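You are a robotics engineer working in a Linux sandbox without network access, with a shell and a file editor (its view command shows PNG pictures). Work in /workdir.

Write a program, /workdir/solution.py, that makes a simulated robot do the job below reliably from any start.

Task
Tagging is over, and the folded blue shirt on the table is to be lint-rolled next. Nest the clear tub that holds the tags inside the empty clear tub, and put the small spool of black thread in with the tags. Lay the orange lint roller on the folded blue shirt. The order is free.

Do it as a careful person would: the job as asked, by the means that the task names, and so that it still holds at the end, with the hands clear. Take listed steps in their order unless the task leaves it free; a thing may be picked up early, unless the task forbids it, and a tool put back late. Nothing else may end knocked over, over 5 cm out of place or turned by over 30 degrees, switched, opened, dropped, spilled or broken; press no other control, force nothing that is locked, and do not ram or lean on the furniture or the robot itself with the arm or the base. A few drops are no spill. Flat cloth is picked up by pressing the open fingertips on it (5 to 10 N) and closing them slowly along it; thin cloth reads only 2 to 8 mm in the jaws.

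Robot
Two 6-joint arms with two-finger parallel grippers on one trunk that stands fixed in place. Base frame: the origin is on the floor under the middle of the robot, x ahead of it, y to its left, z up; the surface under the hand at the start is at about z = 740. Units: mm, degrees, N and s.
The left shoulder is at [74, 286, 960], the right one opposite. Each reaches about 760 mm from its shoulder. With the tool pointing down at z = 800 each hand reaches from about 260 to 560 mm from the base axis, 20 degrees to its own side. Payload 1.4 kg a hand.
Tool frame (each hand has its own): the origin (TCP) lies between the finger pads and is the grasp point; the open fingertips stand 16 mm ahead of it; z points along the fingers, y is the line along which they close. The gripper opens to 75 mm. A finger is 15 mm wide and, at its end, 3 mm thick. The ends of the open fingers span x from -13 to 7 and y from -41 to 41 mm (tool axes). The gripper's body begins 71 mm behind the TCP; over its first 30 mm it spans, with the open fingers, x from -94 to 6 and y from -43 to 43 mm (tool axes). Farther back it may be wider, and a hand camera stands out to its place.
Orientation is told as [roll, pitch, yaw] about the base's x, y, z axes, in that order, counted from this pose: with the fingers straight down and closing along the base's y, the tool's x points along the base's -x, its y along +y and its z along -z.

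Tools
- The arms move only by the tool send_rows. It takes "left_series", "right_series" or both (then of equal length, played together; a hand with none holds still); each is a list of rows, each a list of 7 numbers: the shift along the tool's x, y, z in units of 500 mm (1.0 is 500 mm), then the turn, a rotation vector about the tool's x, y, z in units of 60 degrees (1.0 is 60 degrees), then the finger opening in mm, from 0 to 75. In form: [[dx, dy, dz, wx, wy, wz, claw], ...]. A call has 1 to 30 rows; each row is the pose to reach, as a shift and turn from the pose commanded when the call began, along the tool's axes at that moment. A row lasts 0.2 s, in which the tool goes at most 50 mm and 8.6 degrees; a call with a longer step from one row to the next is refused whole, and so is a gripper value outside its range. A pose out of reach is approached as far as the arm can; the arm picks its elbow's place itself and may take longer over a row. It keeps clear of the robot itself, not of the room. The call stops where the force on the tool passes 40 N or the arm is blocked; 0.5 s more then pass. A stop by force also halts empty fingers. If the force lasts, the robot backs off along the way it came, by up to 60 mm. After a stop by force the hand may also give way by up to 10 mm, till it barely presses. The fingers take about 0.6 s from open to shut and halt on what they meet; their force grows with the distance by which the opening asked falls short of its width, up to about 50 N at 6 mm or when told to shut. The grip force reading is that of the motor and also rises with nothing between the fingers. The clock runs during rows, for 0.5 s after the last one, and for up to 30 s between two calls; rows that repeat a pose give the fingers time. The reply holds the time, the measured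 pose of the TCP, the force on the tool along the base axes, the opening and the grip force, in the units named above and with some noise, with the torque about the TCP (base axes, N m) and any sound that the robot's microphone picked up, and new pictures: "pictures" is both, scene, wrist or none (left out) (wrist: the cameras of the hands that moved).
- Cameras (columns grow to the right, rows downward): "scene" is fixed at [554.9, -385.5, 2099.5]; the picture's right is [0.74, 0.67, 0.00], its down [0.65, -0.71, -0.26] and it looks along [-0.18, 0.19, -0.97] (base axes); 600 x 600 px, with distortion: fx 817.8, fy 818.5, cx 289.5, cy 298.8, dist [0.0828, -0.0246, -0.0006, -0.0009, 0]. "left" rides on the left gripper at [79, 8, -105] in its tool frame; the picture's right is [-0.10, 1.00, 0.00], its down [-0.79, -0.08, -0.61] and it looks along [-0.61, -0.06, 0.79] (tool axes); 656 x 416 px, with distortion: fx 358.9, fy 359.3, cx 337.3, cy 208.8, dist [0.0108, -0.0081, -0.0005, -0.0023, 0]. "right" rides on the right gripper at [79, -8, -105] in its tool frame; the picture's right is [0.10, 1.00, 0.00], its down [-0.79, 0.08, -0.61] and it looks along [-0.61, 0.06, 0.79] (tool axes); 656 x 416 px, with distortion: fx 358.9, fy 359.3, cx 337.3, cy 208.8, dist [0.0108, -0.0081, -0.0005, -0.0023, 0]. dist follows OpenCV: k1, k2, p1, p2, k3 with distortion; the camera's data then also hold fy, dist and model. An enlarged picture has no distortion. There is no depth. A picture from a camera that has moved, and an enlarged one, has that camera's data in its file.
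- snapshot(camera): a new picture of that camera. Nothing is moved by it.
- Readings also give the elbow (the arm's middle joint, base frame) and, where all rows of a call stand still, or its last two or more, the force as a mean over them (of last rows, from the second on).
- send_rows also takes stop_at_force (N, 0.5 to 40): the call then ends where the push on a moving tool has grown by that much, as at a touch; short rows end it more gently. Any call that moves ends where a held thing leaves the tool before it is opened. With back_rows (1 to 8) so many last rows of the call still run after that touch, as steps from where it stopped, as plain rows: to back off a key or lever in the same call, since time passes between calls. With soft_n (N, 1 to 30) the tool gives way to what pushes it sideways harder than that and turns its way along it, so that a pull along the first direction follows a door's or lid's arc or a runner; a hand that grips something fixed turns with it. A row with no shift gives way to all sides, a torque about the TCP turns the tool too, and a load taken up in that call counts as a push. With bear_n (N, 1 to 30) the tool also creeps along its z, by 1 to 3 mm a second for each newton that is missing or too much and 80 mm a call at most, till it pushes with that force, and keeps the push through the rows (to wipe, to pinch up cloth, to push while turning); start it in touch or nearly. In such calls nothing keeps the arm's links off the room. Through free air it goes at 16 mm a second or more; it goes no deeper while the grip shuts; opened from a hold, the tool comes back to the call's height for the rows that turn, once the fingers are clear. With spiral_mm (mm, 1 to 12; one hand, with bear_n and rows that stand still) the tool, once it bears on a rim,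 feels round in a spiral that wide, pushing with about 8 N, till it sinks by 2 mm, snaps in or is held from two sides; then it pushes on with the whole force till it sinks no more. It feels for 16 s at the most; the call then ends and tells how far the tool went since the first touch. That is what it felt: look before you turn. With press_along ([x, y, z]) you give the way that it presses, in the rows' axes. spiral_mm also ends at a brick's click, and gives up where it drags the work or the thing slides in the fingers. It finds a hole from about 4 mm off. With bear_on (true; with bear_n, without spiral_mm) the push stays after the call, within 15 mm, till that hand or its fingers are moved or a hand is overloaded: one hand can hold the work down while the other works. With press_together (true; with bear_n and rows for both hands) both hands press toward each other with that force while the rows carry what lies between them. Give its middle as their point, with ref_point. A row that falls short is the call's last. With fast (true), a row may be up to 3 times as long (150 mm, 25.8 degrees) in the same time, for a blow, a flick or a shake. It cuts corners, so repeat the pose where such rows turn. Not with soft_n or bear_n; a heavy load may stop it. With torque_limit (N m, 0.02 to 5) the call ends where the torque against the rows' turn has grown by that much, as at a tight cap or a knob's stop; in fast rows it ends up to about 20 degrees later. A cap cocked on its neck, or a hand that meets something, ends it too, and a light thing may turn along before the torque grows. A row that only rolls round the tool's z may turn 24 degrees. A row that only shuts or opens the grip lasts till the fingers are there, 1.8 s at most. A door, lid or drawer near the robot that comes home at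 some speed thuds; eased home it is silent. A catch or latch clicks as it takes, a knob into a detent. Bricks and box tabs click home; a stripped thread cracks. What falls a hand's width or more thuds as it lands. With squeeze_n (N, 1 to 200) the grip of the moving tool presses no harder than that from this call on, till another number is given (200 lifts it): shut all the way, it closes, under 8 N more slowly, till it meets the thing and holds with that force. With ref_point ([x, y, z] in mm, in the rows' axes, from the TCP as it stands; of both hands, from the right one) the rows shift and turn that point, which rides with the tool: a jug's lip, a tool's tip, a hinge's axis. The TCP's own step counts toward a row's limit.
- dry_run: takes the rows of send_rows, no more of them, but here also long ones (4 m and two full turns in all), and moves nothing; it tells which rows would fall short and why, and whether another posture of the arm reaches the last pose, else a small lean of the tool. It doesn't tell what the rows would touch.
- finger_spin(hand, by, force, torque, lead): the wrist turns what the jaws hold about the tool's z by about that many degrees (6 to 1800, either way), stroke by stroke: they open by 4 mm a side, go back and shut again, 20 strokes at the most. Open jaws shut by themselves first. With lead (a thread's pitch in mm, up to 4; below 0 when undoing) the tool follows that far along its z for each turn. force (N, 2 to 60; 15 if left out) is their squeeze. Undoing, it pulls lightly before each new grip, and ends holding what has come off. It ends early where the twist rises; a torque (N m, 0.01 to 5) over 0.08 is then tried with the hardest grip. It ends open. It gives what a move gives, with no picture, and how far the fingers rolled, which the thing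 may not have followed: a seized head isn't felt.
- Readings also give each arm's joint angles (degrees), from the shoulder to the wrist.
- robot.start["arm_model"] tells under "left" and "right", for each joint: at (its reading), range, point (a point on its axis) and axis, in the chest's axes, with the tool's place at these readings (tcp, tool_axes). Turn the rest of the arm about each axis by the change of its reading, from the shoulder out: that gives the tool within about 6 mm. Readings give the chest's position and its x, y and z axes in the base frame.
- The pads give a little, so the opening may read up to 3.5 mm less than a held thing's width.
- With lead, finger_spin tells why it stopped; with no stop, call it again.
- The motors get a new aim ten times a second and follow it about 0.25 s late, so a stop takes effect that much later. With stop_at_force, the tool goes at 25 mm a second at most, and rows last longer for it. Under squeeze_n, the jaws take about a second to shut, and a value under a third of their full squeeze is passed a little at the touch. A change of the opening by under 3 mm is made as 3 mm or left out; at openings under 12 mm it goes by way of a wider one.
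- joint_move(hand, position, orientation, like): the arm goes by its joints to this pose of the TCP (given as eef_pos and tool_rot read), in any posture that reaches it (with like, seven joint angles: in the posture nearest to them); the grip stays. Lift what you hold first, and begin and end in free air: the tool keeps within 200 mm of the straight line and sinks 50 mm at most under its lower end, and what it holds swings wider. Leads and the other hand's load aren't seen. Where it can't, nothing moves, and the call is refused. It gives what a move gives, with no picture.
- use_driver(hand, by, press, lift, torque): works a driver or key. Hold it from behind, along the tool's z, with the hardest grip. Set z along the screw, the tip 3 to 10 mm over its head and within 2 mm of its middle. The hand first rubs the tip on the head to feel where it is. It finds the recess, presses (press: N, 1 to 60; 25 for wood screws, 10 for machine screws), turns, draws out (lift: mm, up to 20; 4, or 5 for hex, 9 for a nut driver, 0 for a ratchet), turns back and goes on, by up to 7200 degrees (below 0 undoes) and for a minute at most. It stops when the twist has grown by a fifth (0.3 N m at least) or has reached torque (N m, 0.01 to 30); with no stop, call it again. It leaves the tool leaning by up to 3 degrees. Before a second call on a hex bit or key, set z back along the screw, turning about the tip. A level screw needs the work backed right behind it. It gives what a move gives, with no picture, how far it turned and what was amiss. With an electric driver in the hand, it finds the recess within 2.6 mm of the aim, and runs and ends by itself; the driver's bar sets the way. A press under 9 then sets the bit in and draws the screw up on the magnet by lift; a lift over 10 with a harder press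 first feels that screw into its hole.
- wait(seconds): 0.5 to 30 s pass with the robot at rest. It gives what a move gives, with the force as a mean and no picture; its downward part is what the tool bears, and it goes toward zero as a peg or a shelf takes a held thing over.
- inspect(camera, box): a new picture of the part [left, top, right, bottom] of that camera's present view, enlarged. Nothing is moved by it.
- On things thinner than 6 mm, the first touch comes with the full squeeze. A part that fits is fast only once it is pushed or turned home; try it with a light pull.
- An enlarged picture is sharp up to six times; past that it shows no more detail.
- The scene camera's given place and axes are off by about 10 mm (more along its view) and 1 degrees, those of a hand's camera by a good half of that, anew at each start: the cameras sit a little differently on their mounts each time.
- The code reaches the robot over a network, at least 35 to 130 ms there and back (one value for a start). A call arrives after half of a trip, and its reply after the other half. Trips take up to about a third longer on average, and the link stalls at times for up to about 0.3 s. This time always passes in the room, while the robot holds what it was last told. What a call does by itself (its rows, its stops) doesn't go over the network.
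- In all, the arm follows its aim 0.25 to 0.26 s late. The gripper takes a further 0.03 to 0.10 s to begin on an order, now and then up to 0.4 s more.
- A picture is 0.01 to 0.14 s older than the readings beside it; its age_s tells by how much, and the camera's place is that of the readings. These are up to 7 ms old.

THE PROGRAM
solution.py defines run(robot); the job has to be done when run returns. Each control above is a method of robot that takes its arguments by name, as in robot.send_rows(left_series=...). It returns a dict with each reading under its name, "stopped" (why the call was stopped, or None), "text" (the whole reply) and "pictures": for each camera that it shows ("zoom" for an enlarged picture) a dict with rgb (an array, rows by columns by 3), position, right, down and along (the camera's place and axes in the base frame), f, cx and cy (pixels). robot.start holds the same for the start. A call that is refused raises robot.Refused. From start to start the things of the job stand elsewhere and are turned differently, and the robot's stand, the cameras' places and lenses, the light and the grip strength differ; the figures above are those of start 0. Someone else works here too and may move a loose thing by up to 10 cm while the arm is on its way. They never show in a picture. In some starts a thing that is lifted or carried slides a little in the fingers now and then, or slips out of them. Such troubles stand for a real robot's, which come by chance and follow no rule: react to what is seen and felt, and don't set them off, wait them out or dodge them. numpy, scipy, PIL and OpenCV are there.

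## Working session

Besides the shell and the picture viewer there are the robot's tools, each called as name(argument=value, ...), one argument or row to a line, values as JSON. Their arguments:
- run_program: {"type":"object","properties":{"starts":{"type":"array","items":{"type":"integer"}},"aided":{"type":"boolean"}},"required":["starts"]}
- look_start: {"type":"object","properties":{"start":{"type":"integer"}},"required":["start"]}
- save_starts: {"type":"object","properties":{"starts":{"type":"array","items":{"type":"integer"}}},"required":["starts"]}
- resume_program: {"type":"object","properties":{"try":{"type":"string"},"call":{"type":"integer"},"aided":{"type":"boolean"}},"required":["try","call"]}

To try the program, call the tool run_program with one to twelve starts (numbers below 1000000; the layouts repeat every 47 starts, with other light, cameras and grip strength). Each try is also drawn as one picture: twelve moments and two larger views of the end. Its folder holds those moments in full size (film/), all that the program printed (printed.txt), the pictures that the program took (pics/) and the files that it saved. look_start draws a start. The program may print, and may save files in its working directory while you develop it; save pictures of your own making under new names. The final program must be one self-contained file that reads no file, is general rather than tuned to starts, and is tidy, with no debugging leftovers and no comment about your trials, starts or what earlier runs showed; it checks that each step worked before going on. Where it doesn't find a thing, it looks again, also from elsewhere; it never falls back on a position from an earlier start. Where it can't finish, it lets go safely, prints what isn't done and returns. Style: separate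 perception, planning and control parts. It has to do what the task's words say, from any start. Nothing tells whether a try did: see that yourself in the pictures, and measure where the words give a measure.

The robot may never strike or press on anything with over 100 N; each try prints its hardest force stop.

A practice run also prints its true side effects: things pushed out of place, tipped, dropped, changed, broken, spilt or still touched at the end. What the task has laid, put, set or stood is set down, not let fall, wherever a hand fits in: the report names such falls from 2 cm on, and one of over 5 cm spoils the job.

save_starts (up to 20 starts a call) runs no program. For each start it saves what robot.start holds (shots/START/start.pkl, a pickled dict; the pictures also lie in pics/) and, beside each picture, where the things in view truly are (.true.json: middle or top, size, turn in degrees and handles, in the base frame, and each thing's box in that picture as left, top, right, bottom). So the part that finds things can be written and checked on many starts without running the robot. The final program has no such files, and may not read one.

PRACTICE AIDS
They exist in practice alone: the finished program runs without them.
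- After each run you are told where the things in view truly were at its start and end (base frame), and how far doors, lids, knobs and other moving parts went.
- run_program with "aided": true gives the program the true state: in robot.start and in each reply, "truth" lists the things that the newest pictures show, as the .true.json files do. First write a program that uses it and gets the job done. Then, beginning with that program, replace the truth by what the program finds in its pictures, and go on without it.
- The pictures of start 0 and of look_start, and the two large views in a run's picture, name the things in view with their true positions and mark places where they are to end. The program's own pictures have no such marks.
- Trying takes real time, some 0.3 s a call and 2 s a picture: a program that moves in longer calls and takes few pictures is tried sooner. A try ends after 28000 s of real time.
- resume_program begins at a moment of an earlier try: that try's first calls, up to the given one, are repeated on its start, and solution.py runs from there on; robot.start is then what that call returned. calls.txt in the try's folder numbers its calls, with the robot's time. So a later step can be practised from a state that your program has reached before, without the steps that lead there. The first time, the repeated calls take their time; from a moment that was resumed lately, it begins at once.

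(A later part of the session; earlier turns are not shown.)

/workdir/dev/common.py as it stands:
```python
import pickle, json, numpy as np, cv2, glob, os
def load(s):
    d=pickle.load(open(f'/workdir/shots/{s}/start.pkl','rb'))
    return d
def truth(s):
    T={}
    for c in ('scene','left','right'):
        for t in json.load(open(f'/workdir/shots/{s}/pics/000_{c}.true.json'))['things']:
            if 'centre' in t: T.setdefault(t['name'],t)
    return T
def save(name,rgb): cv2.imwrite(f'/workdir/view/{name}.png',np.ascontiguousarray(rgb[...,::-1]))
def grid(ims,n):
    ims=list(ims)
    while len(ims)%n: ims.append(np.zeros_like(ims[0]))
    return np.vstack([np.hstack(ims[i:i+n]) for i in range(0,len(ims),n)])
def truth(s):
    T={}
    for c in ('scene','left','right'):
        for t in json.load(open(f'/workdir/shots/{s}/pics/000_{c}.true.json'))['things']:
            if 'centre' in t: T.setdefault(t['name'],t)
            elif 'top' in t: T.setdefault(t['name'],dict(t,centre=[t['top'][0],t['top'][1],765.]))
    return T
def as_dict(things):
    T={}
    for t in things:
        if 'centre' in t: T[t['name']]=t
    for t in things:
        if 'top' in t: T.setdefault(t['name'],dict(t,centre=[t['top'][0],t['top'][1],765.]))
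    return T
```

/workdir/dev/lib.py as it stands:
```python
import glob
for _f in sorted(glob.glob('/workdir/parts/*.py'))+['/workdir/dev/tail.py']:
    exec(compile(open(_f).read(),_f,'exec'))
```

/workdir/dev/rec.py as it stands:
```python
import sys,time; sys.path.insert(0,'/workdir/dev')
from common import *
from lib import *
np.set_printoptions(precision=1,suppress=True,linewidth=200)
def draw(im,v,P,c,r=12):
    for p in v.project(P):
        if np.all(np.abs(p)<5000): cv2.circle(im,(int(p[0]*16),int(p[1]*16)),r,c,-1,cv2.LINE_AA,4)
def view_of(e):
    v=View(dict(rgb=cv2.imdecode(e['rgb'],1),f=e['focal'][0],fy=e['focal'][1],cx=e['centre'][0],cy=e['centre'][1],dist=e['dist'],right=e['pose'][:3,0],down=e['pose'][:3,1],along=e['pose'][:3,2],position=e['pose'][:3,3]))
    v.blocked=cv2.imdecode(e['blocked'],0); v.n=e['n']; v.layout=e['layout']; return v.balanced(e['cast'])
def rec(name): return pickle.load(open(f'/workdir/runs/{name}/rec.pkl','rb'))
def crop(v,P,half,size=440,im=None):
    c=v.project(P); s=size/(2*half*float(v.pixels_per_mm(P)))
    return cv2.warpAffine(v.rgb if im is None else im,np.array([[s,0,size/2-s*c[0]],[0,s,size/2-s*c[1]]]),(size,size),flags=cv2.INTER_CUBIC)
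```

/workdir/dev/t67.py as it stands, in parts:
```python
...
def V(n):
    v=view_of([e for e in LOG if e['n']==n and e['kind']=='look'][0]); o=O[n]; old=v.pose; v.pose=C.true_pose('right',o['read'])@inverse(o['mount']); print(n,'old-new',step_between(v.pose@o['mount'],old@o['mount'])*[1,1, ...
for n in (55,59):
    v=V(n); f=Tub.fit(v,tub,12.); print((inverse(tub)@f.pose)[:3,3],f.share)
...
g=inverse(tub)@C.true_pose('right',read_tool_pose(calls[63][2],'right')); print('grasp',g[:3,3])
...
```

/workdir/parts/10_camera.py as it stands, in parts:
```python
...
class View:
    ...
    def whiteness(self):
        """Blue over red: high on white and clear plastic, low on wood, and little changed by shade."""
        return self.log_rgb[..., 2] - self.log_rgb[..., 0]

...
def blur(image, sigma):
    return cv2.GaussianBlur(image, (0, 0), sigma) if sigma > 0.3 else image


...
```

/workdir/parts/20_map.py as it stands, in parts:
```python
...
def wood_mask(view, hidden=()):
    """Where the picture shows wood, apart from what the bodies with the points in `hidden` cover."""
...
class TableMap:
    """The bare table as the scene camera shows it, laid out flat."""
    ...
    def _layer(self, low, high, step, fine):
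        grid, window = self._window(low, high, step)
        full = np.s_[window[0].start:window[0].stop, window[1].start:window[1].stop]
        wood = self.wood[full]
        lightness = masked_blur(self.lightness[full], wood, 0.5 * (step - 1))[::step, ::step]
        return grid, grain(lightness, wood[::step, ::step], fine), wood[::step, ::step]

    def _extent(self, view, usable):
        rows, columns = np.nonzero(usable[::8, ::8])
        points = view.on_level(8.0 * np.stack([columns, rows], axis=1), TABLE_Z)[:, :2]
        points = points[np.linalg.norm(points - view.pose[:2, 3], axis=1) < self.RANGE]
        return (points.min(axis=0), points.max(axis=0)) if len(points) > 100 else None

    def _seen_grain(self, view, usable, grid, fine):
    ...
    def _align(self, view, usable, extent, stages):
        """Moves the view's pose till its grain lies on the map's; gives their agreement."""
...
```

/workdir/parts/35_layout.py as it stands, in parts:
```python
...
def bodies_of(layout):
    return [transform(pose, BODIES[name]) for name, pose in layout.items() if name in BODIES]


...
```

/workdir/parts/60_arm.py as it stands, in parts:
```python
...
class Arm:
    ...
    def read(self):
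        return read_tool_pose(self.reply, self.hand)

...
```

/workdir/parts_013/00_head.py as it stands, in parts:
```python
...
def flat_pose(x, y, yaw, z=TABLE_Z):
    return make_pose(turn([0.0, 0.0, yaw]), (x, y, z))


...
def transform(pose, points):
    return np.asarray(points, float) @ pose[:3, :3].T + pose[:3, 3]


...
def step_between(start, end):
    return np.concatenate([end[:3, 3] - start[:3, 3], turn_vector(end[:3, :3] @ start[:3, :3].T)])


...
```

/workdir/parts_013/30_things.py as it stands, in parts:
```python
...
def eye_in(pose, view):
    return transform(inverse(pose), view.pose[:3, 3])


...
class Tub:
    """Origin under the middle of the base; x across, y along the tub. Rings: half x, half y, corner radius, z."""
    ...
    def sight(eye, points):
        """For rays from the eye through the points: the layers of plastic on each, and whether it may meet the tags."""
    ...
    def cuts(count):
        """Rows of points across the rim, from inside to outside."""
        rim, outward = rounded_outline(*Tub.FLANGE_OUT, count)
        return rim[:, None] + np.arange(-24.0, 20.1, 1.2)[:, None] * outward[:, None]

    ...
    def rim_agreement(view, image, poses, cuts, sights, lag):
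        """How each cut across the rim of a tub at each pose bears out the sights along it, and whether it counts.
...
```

View /workdir/view/a.png

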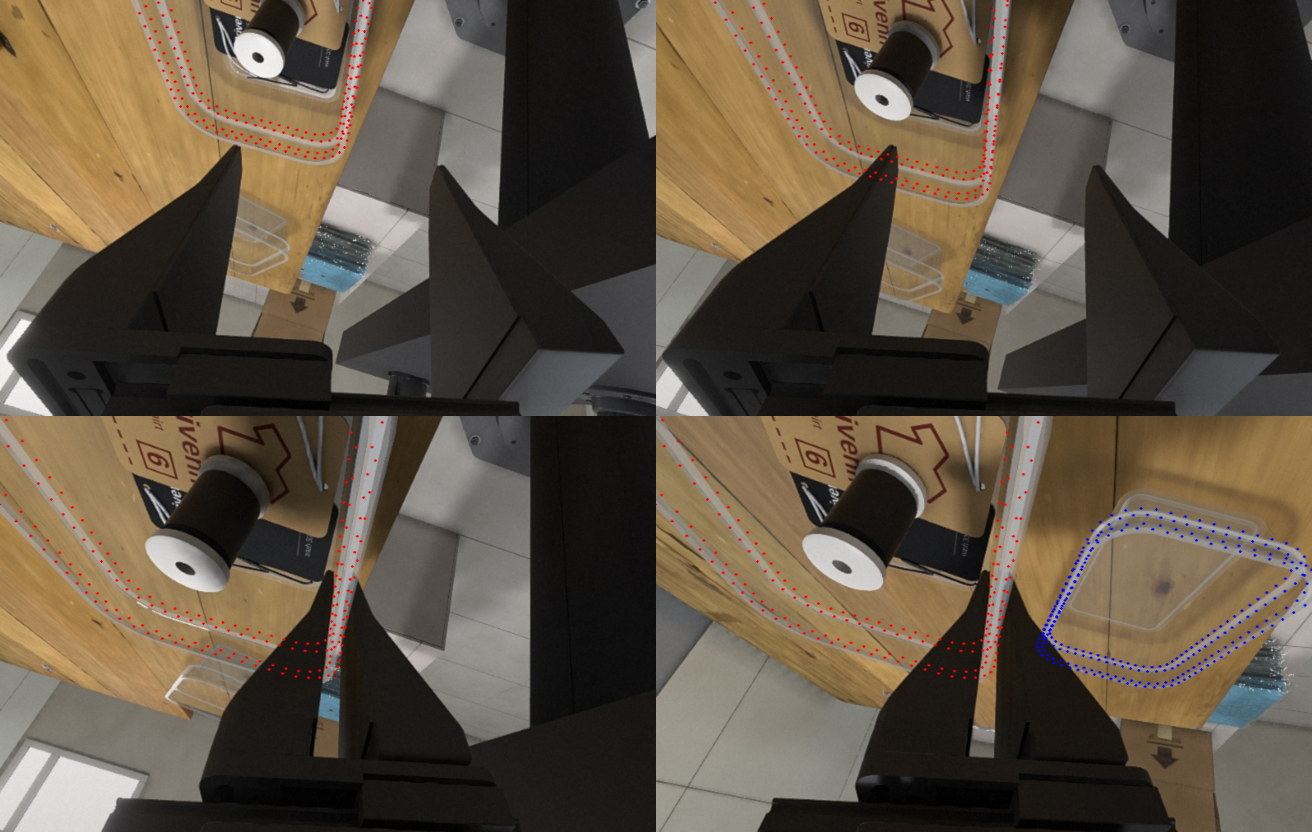

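```bash
cd /workdir/dev && cat > t68.py <<'E'
exec(open('t67.py').read().split('for n in (55,59)')[0])
np.set_printoptions(precision=2,formatter={'float':lambda x:'%5.2f'%x})
v=V(55); image=blur(v.whiteness(),0.7); cuts=Tub.cuts(48)
poses=np.array([tub@flat_pose(1,y,0,0) for y in np.arange(-6,16,2.)])
for lag in (4,3):
    a,c=Tub.rim_agreement(v,image,poses,cuts,[Tub.sight(eye_in(tub,v),cuts)],lag); print(np.sum(np.maximum(a,0)**2,1))
print(a[3]); print(c[3]*1); print(a[8]); print(c[8]*1)
ims=[]
for p in (poses[3],poses[8]):
    im=v.rgb.copy(); draw(im,v,transform(p,Tub.EDGES.points),(255,0,0),8); ims.append(cv2.resize(im[:208,100:428],None,fx=2,fy=2,interpolation=cv2.INTER_CUBIC))
ims.append(cv2.resize(v.rgb[:208,100:428],None,fx=2,fy=2,interpolation=cv2.INTER_CUBIC))
w=np.clip((image+0.9)*280,0,255).astype(np.uint8); ims.append(cv2.resize(np.dstack([w]*3)[:208,100:428],None,fx=2,fy=2,interpolation=cv2.INTER_CUBIC))
save('a',grid(ims,2))
E
python3 t68.py
```

```text
55 old-new [-1.94 -0.65  0.69 -0.06  0.03 -0.16]
[ 5.60  6.26  6.25  6.18  6.44  7.27 11.14 17.34 17.99 12.03  8.75]
[ 4.97  5.59  5.58  5.56  5.75  6.51  9.78 16.22 16.69 10.70  7.91]
[ 0.06 -0.35 -0.38 -0.35 -0.52 -0.56 -0.46 -0.46 -0.45 -0.43 -0.45 -0.54 -0.53  0.06  0.52  0.70  0.69  0.66  0.59  0.55  0.50  0.48 -0.00  0.00  0.00  0.00  0.00  0.00  0.00  0.00  0.00  0.00  0.00
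  0.00  0.00  0.00  0.00  0.00  0.00  0.00  0.00  0.00  0.79  0.75  0.73  0.69  0.66  0.35]
[1 1 1 1 0 1 1 1 1 1 1 1 0 0 0 0 0 0 0 0 0 0 0 0 0 0 0 0 0 0 0 0 0 0 0 0 0 0 0 0 0 0 1 1 1 1 1 1]
[ 0.78  0.88  0.91  0.85  0.78  0.76  0.85  0.88  0.90  0.91  0.90  0.77  0.68  0.67  0.66  0.72  0.71  0.68  0.66  0.58  0.55  0.50  0.47  0.00  0.00  0.00  0.00  0.00  0.00  0.00  0.00  0.00  0.00
  0.00  0.00  0.00  0.00  0.00  0.00  0.00  0.00  0.85  0.75  0.73  0.70  0.66  0.68  0.67]
[1 1 1 1 0 1 1 1 1 1 1 0 0 0 0 0 0 0 0 0 0 0 0 0 0 0 0 0 0 0 0 0 0 0 0 0 0 0 0 0 0 1 1 1 1 1 1 1]
```

View /workdir/view/a.png

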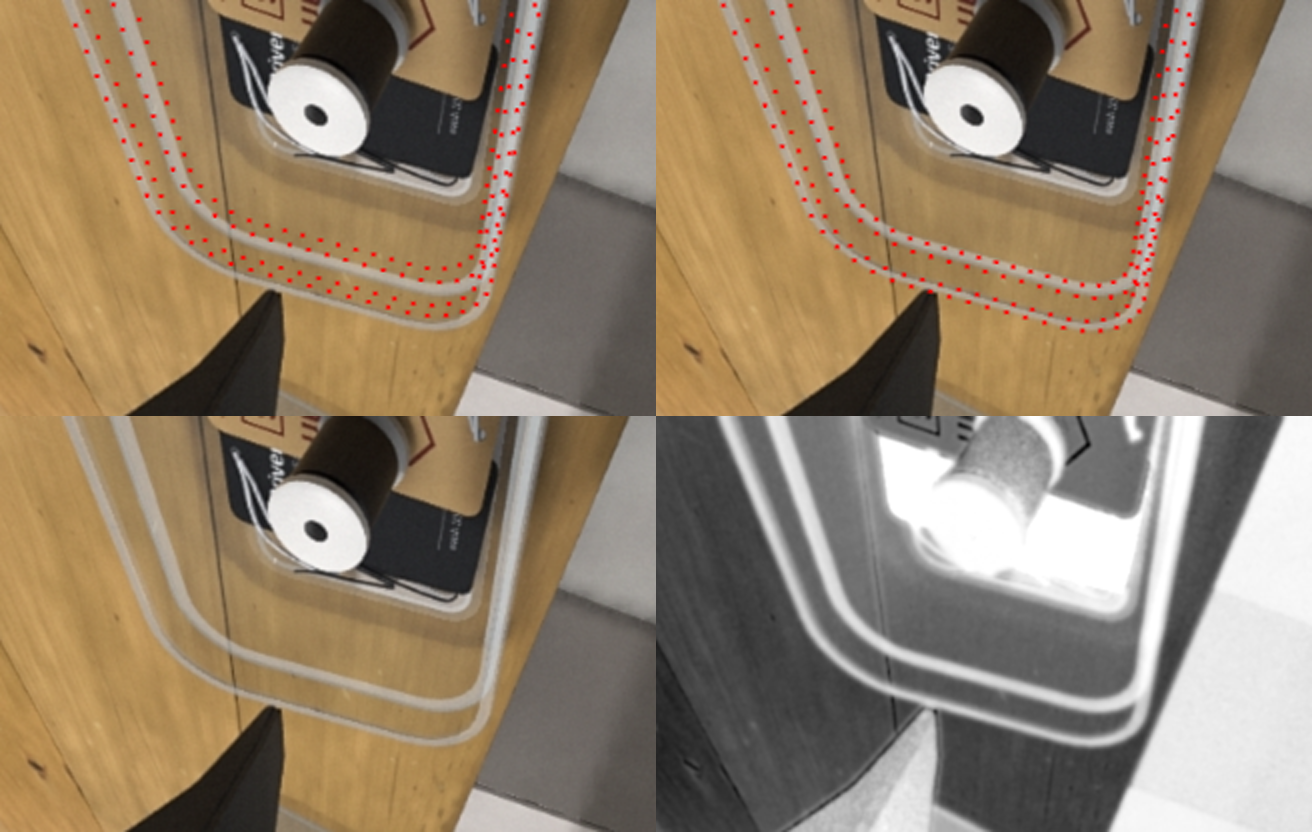

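```bash
cd /workdir/dev && cat > t69.py <<'E'
from rec import *
name=sys.argv[1]; st,calls,LOG=rec(name); E=[e for e in LOG if e['kind']=='layout']; e=E[int(sys.argv[2])]; v=view_of(e)
lay={k:p for k,p in e['layout'].items() if k!='shirt'}; im=v.rgb.copy(); m=wood_mask(v,bodies_of(lay)); im2=im.copy(); im2[~m]//=3
ims=[cv2.resize(x,(700,700),interpolation=cv2.INTER_AREA) for x in (im,im2)]
w=view_of([x for x in LOG if x['kind']=='look' and x['n']==int(sys.argv[3])][0]); i3=w.rgb.copy(); i3[~wood_mask(w,bodies_of(lay))]//=3
cv2.imwrite('/workdir/view/a.png',np.vstack([np.hstack(ims),np.pad(np.hstack([w.rgb,i3]),((0,0),(0,88),(0,0)))])[...,::-1])
E
python3 t69.py 014_start11 1 55
```

```text
(no output)
```

View /workdir/view/a.png

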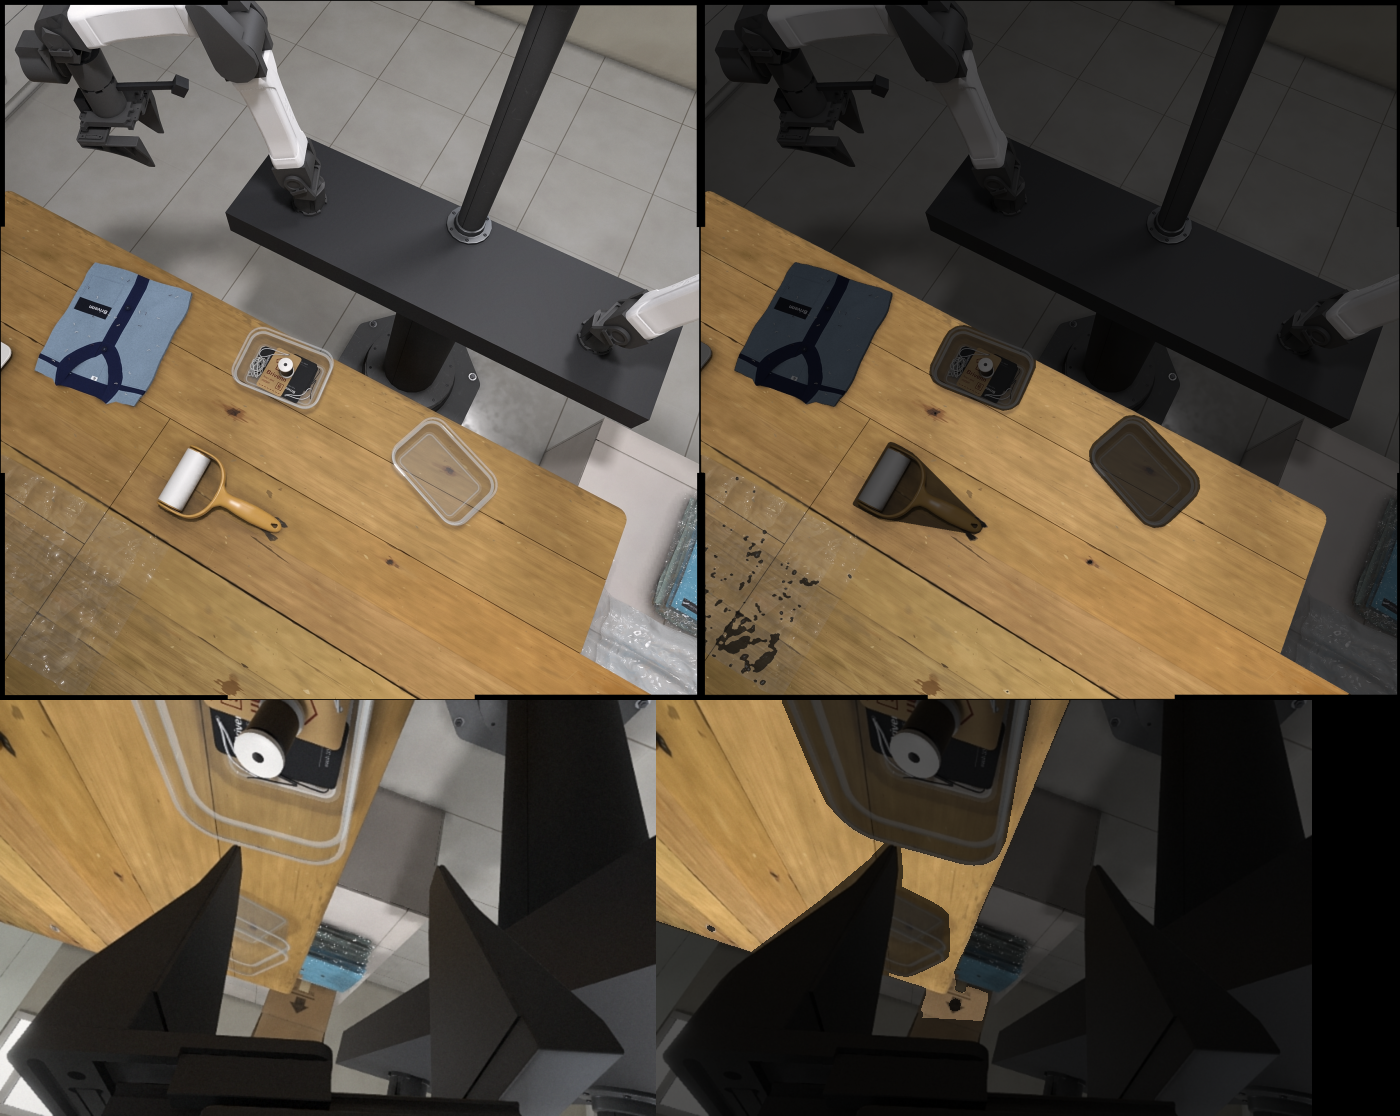

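```bash
cd /workdir/dev && cat > t70.py <<'E'
exec(open('t67.py').read().split('for n in (55,59)')[0])
e=[e for e in LOG if e['kind']=='layout'][1]; lay={k:p for k,p in e['layout'].items() if k!='shirt'}; T=TableMap(view_of(e),bodies_of(lay)); ims=[]
for n in (55,59):
    v=V(n); g=v.pose; us=wood_mask(v,bodies_of(lay)); ext=T._extent(v,us); print(g[:3,3],ext)
    grid_,known,wood=T._layer(ext[0]-40,ext[1]+40,1,1.0); seen,mask=T._seen_grain(v,us,grid_,1.0); print(mask.sum(),(mask&wood).sum())
    o=np.dstack([known*60+128,seen*60+128,seen*60+128]).clip(0,255).astype(np.uint8); ims.append(cv2.resize(o[::-1],(600,600)))
    for st_ in [(3,1.,1)]*6+[(2,.8,1)]*6+[(1,1.,1)]*4:
        a=T._align(v,us,ext,[st_]); print(st_[0],round(a,2),step_between(g,v.pose)*[1,1,1,57,57,57])
save('a',grid(ims,2))
E
python3 t70.py
```

```text
55 old-new [-1.9 -0.7  0.7 -0.1  0.  -0.2]
[ 292.9 -345.2  949.1] (array([ 272. , -225.7]), array([542. ,  -7.7]))
9122 7881
3 0.0 [0. 0. 0. 0. 0. 0.]
3 0.0 [0. 0. 0. 0. 0. 0.]
3 0.0 [0. 0. 0. 0. 0. 0.]
3 0.0 [0. 0. 0. 0. 0. 0.]
3 0.0 [0. 0. 0. 0. 0. 0.]
3 0.0 [0. 0. 0. 0. 0. 0.]
2 0.48 [-0.5 -1.3 -5.7  0.2  0.2 -0.5]
2 0.79 [ 0.6 -0.9 -0.9 -0.8 -0.4  0.1]
2 0.89 [ 3.4 -4.9 -9.1  0.6 -0.2  0.4]
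2 0.92 [-1.5  0.3 -1.1 -0.8 -0.4 -0.3]
2 0.94 [ 3.3 -4.6 -7.2  0.4 -0.2  0.5]
2 0.95 [-1.  -0.3 -3.  -0.5 -0.4 -0.2]
1 0.93 [ 1.6 -4.  -6.1  0.2 -0.3  0.3]
1 0.94 [-0.  -1.7 -4.1 -0.3 -0.4 -0. ]
1 0.94 [ 0.9 -3.1 -5.3 -0.  -0.3  0.1]
1 0.94 [ 0.4 -2.2 -4.5 -0.2 -0.4  0. ]
59 old-new [-1.6 -0.2  0.3 -0.1  0.1 -0.2]
[ 285.3 -335.7  906.7] (array([ 270.7, -241. ]), array([540. ,   3.2]))
8415 5990
3 0.0 [0. 0. 0. 0. 0. 0.]
3 0.0 [0. 0. 0. 0. 0. 0.]
3 0.0 [0. 0. 0. 0. 0. 0.]
3 0.0 [0. 0. 0. 0. 0. 0.]
3 0.0 [0. 0. 0. 0. 0. 0.]
3 0.0 [0. 0. 0. 0. 0. 0.]
2 0.0 [0. 0. 0. 0. 0. 0.]
2 0.0 [0. 0. 0. 0. 0. 0.]
2 0.0 [0. 0. 0. 0. 0. 0.]
2 0.0 [0. 0. 0. 0. 0. 0.]
2 0.0 [0. 0. 0. 0. 0. 0.]
2 0.0 [0. 0. 0. 0. 0. 0.]
1 0.0 [0. 0. 0. 0. 0. 0.]
1 0.0 [0. 0. 0. 0. 0. 0.]
1 0.0 [0. 0. 0. 0. 0. 0.]
1 0.0 [0. 0. 0. 0. 0. 0.]
```

View /workdir/view/a.png

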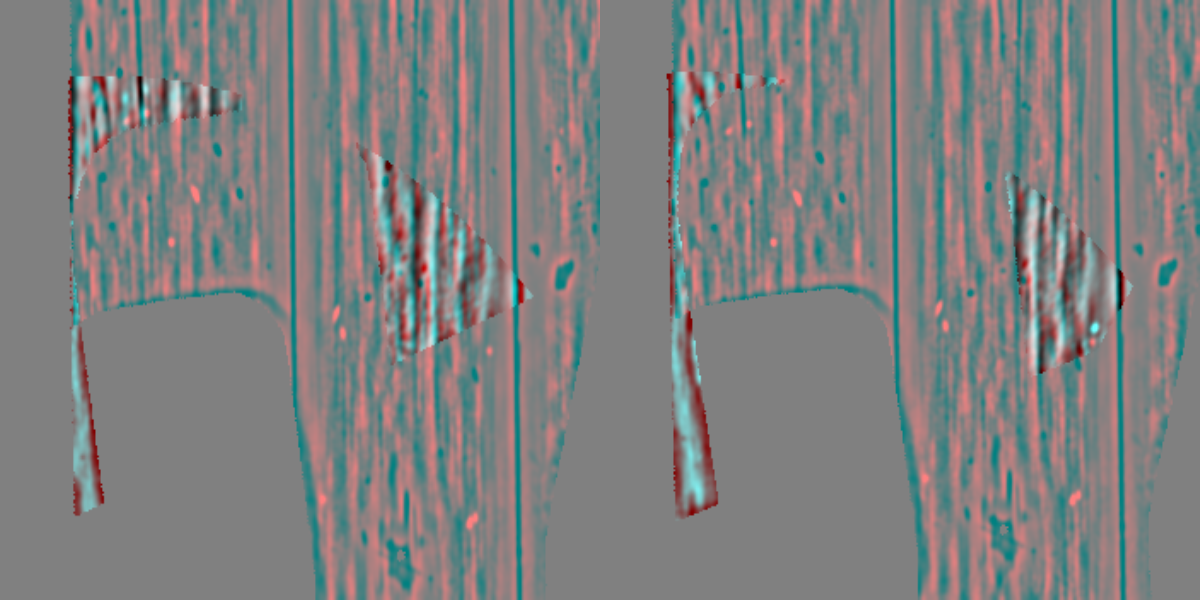

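```bash
cd /workdir && ls && wc -l parts/*.py && cat build.sh
```

```text
__pycache__
build.sh
dev
parts
parts_013
pics
runs
shots
solution.py
start0
view
   134 parts/00_head.py
   150 parts/10_camera.py
   175 parts/20_map.py
   142 parts/25_fit.py
    73 parts/28_hand.py
   443 parts/30_things.py
   173 parts/35_layout.py
   162 parts/40_kin.py
   341 parts/50_plan.py
   143 parts/60_arm.py
   467 parts/70_job.py
  2403 total
#!/bin/sh
# dev build: parts + recorder; "final" strips the note() lines
cd /workdir
if [ "$1" = final ]; then cat parts/*.py | grep -vE '^\s*(if [^:]*: )?note\(|# dev$' > solution.py; else cat parts/*.py dev/tail.py > solution.py; fi
python3 -m py_compile solution.py && wc -l solution.py
```

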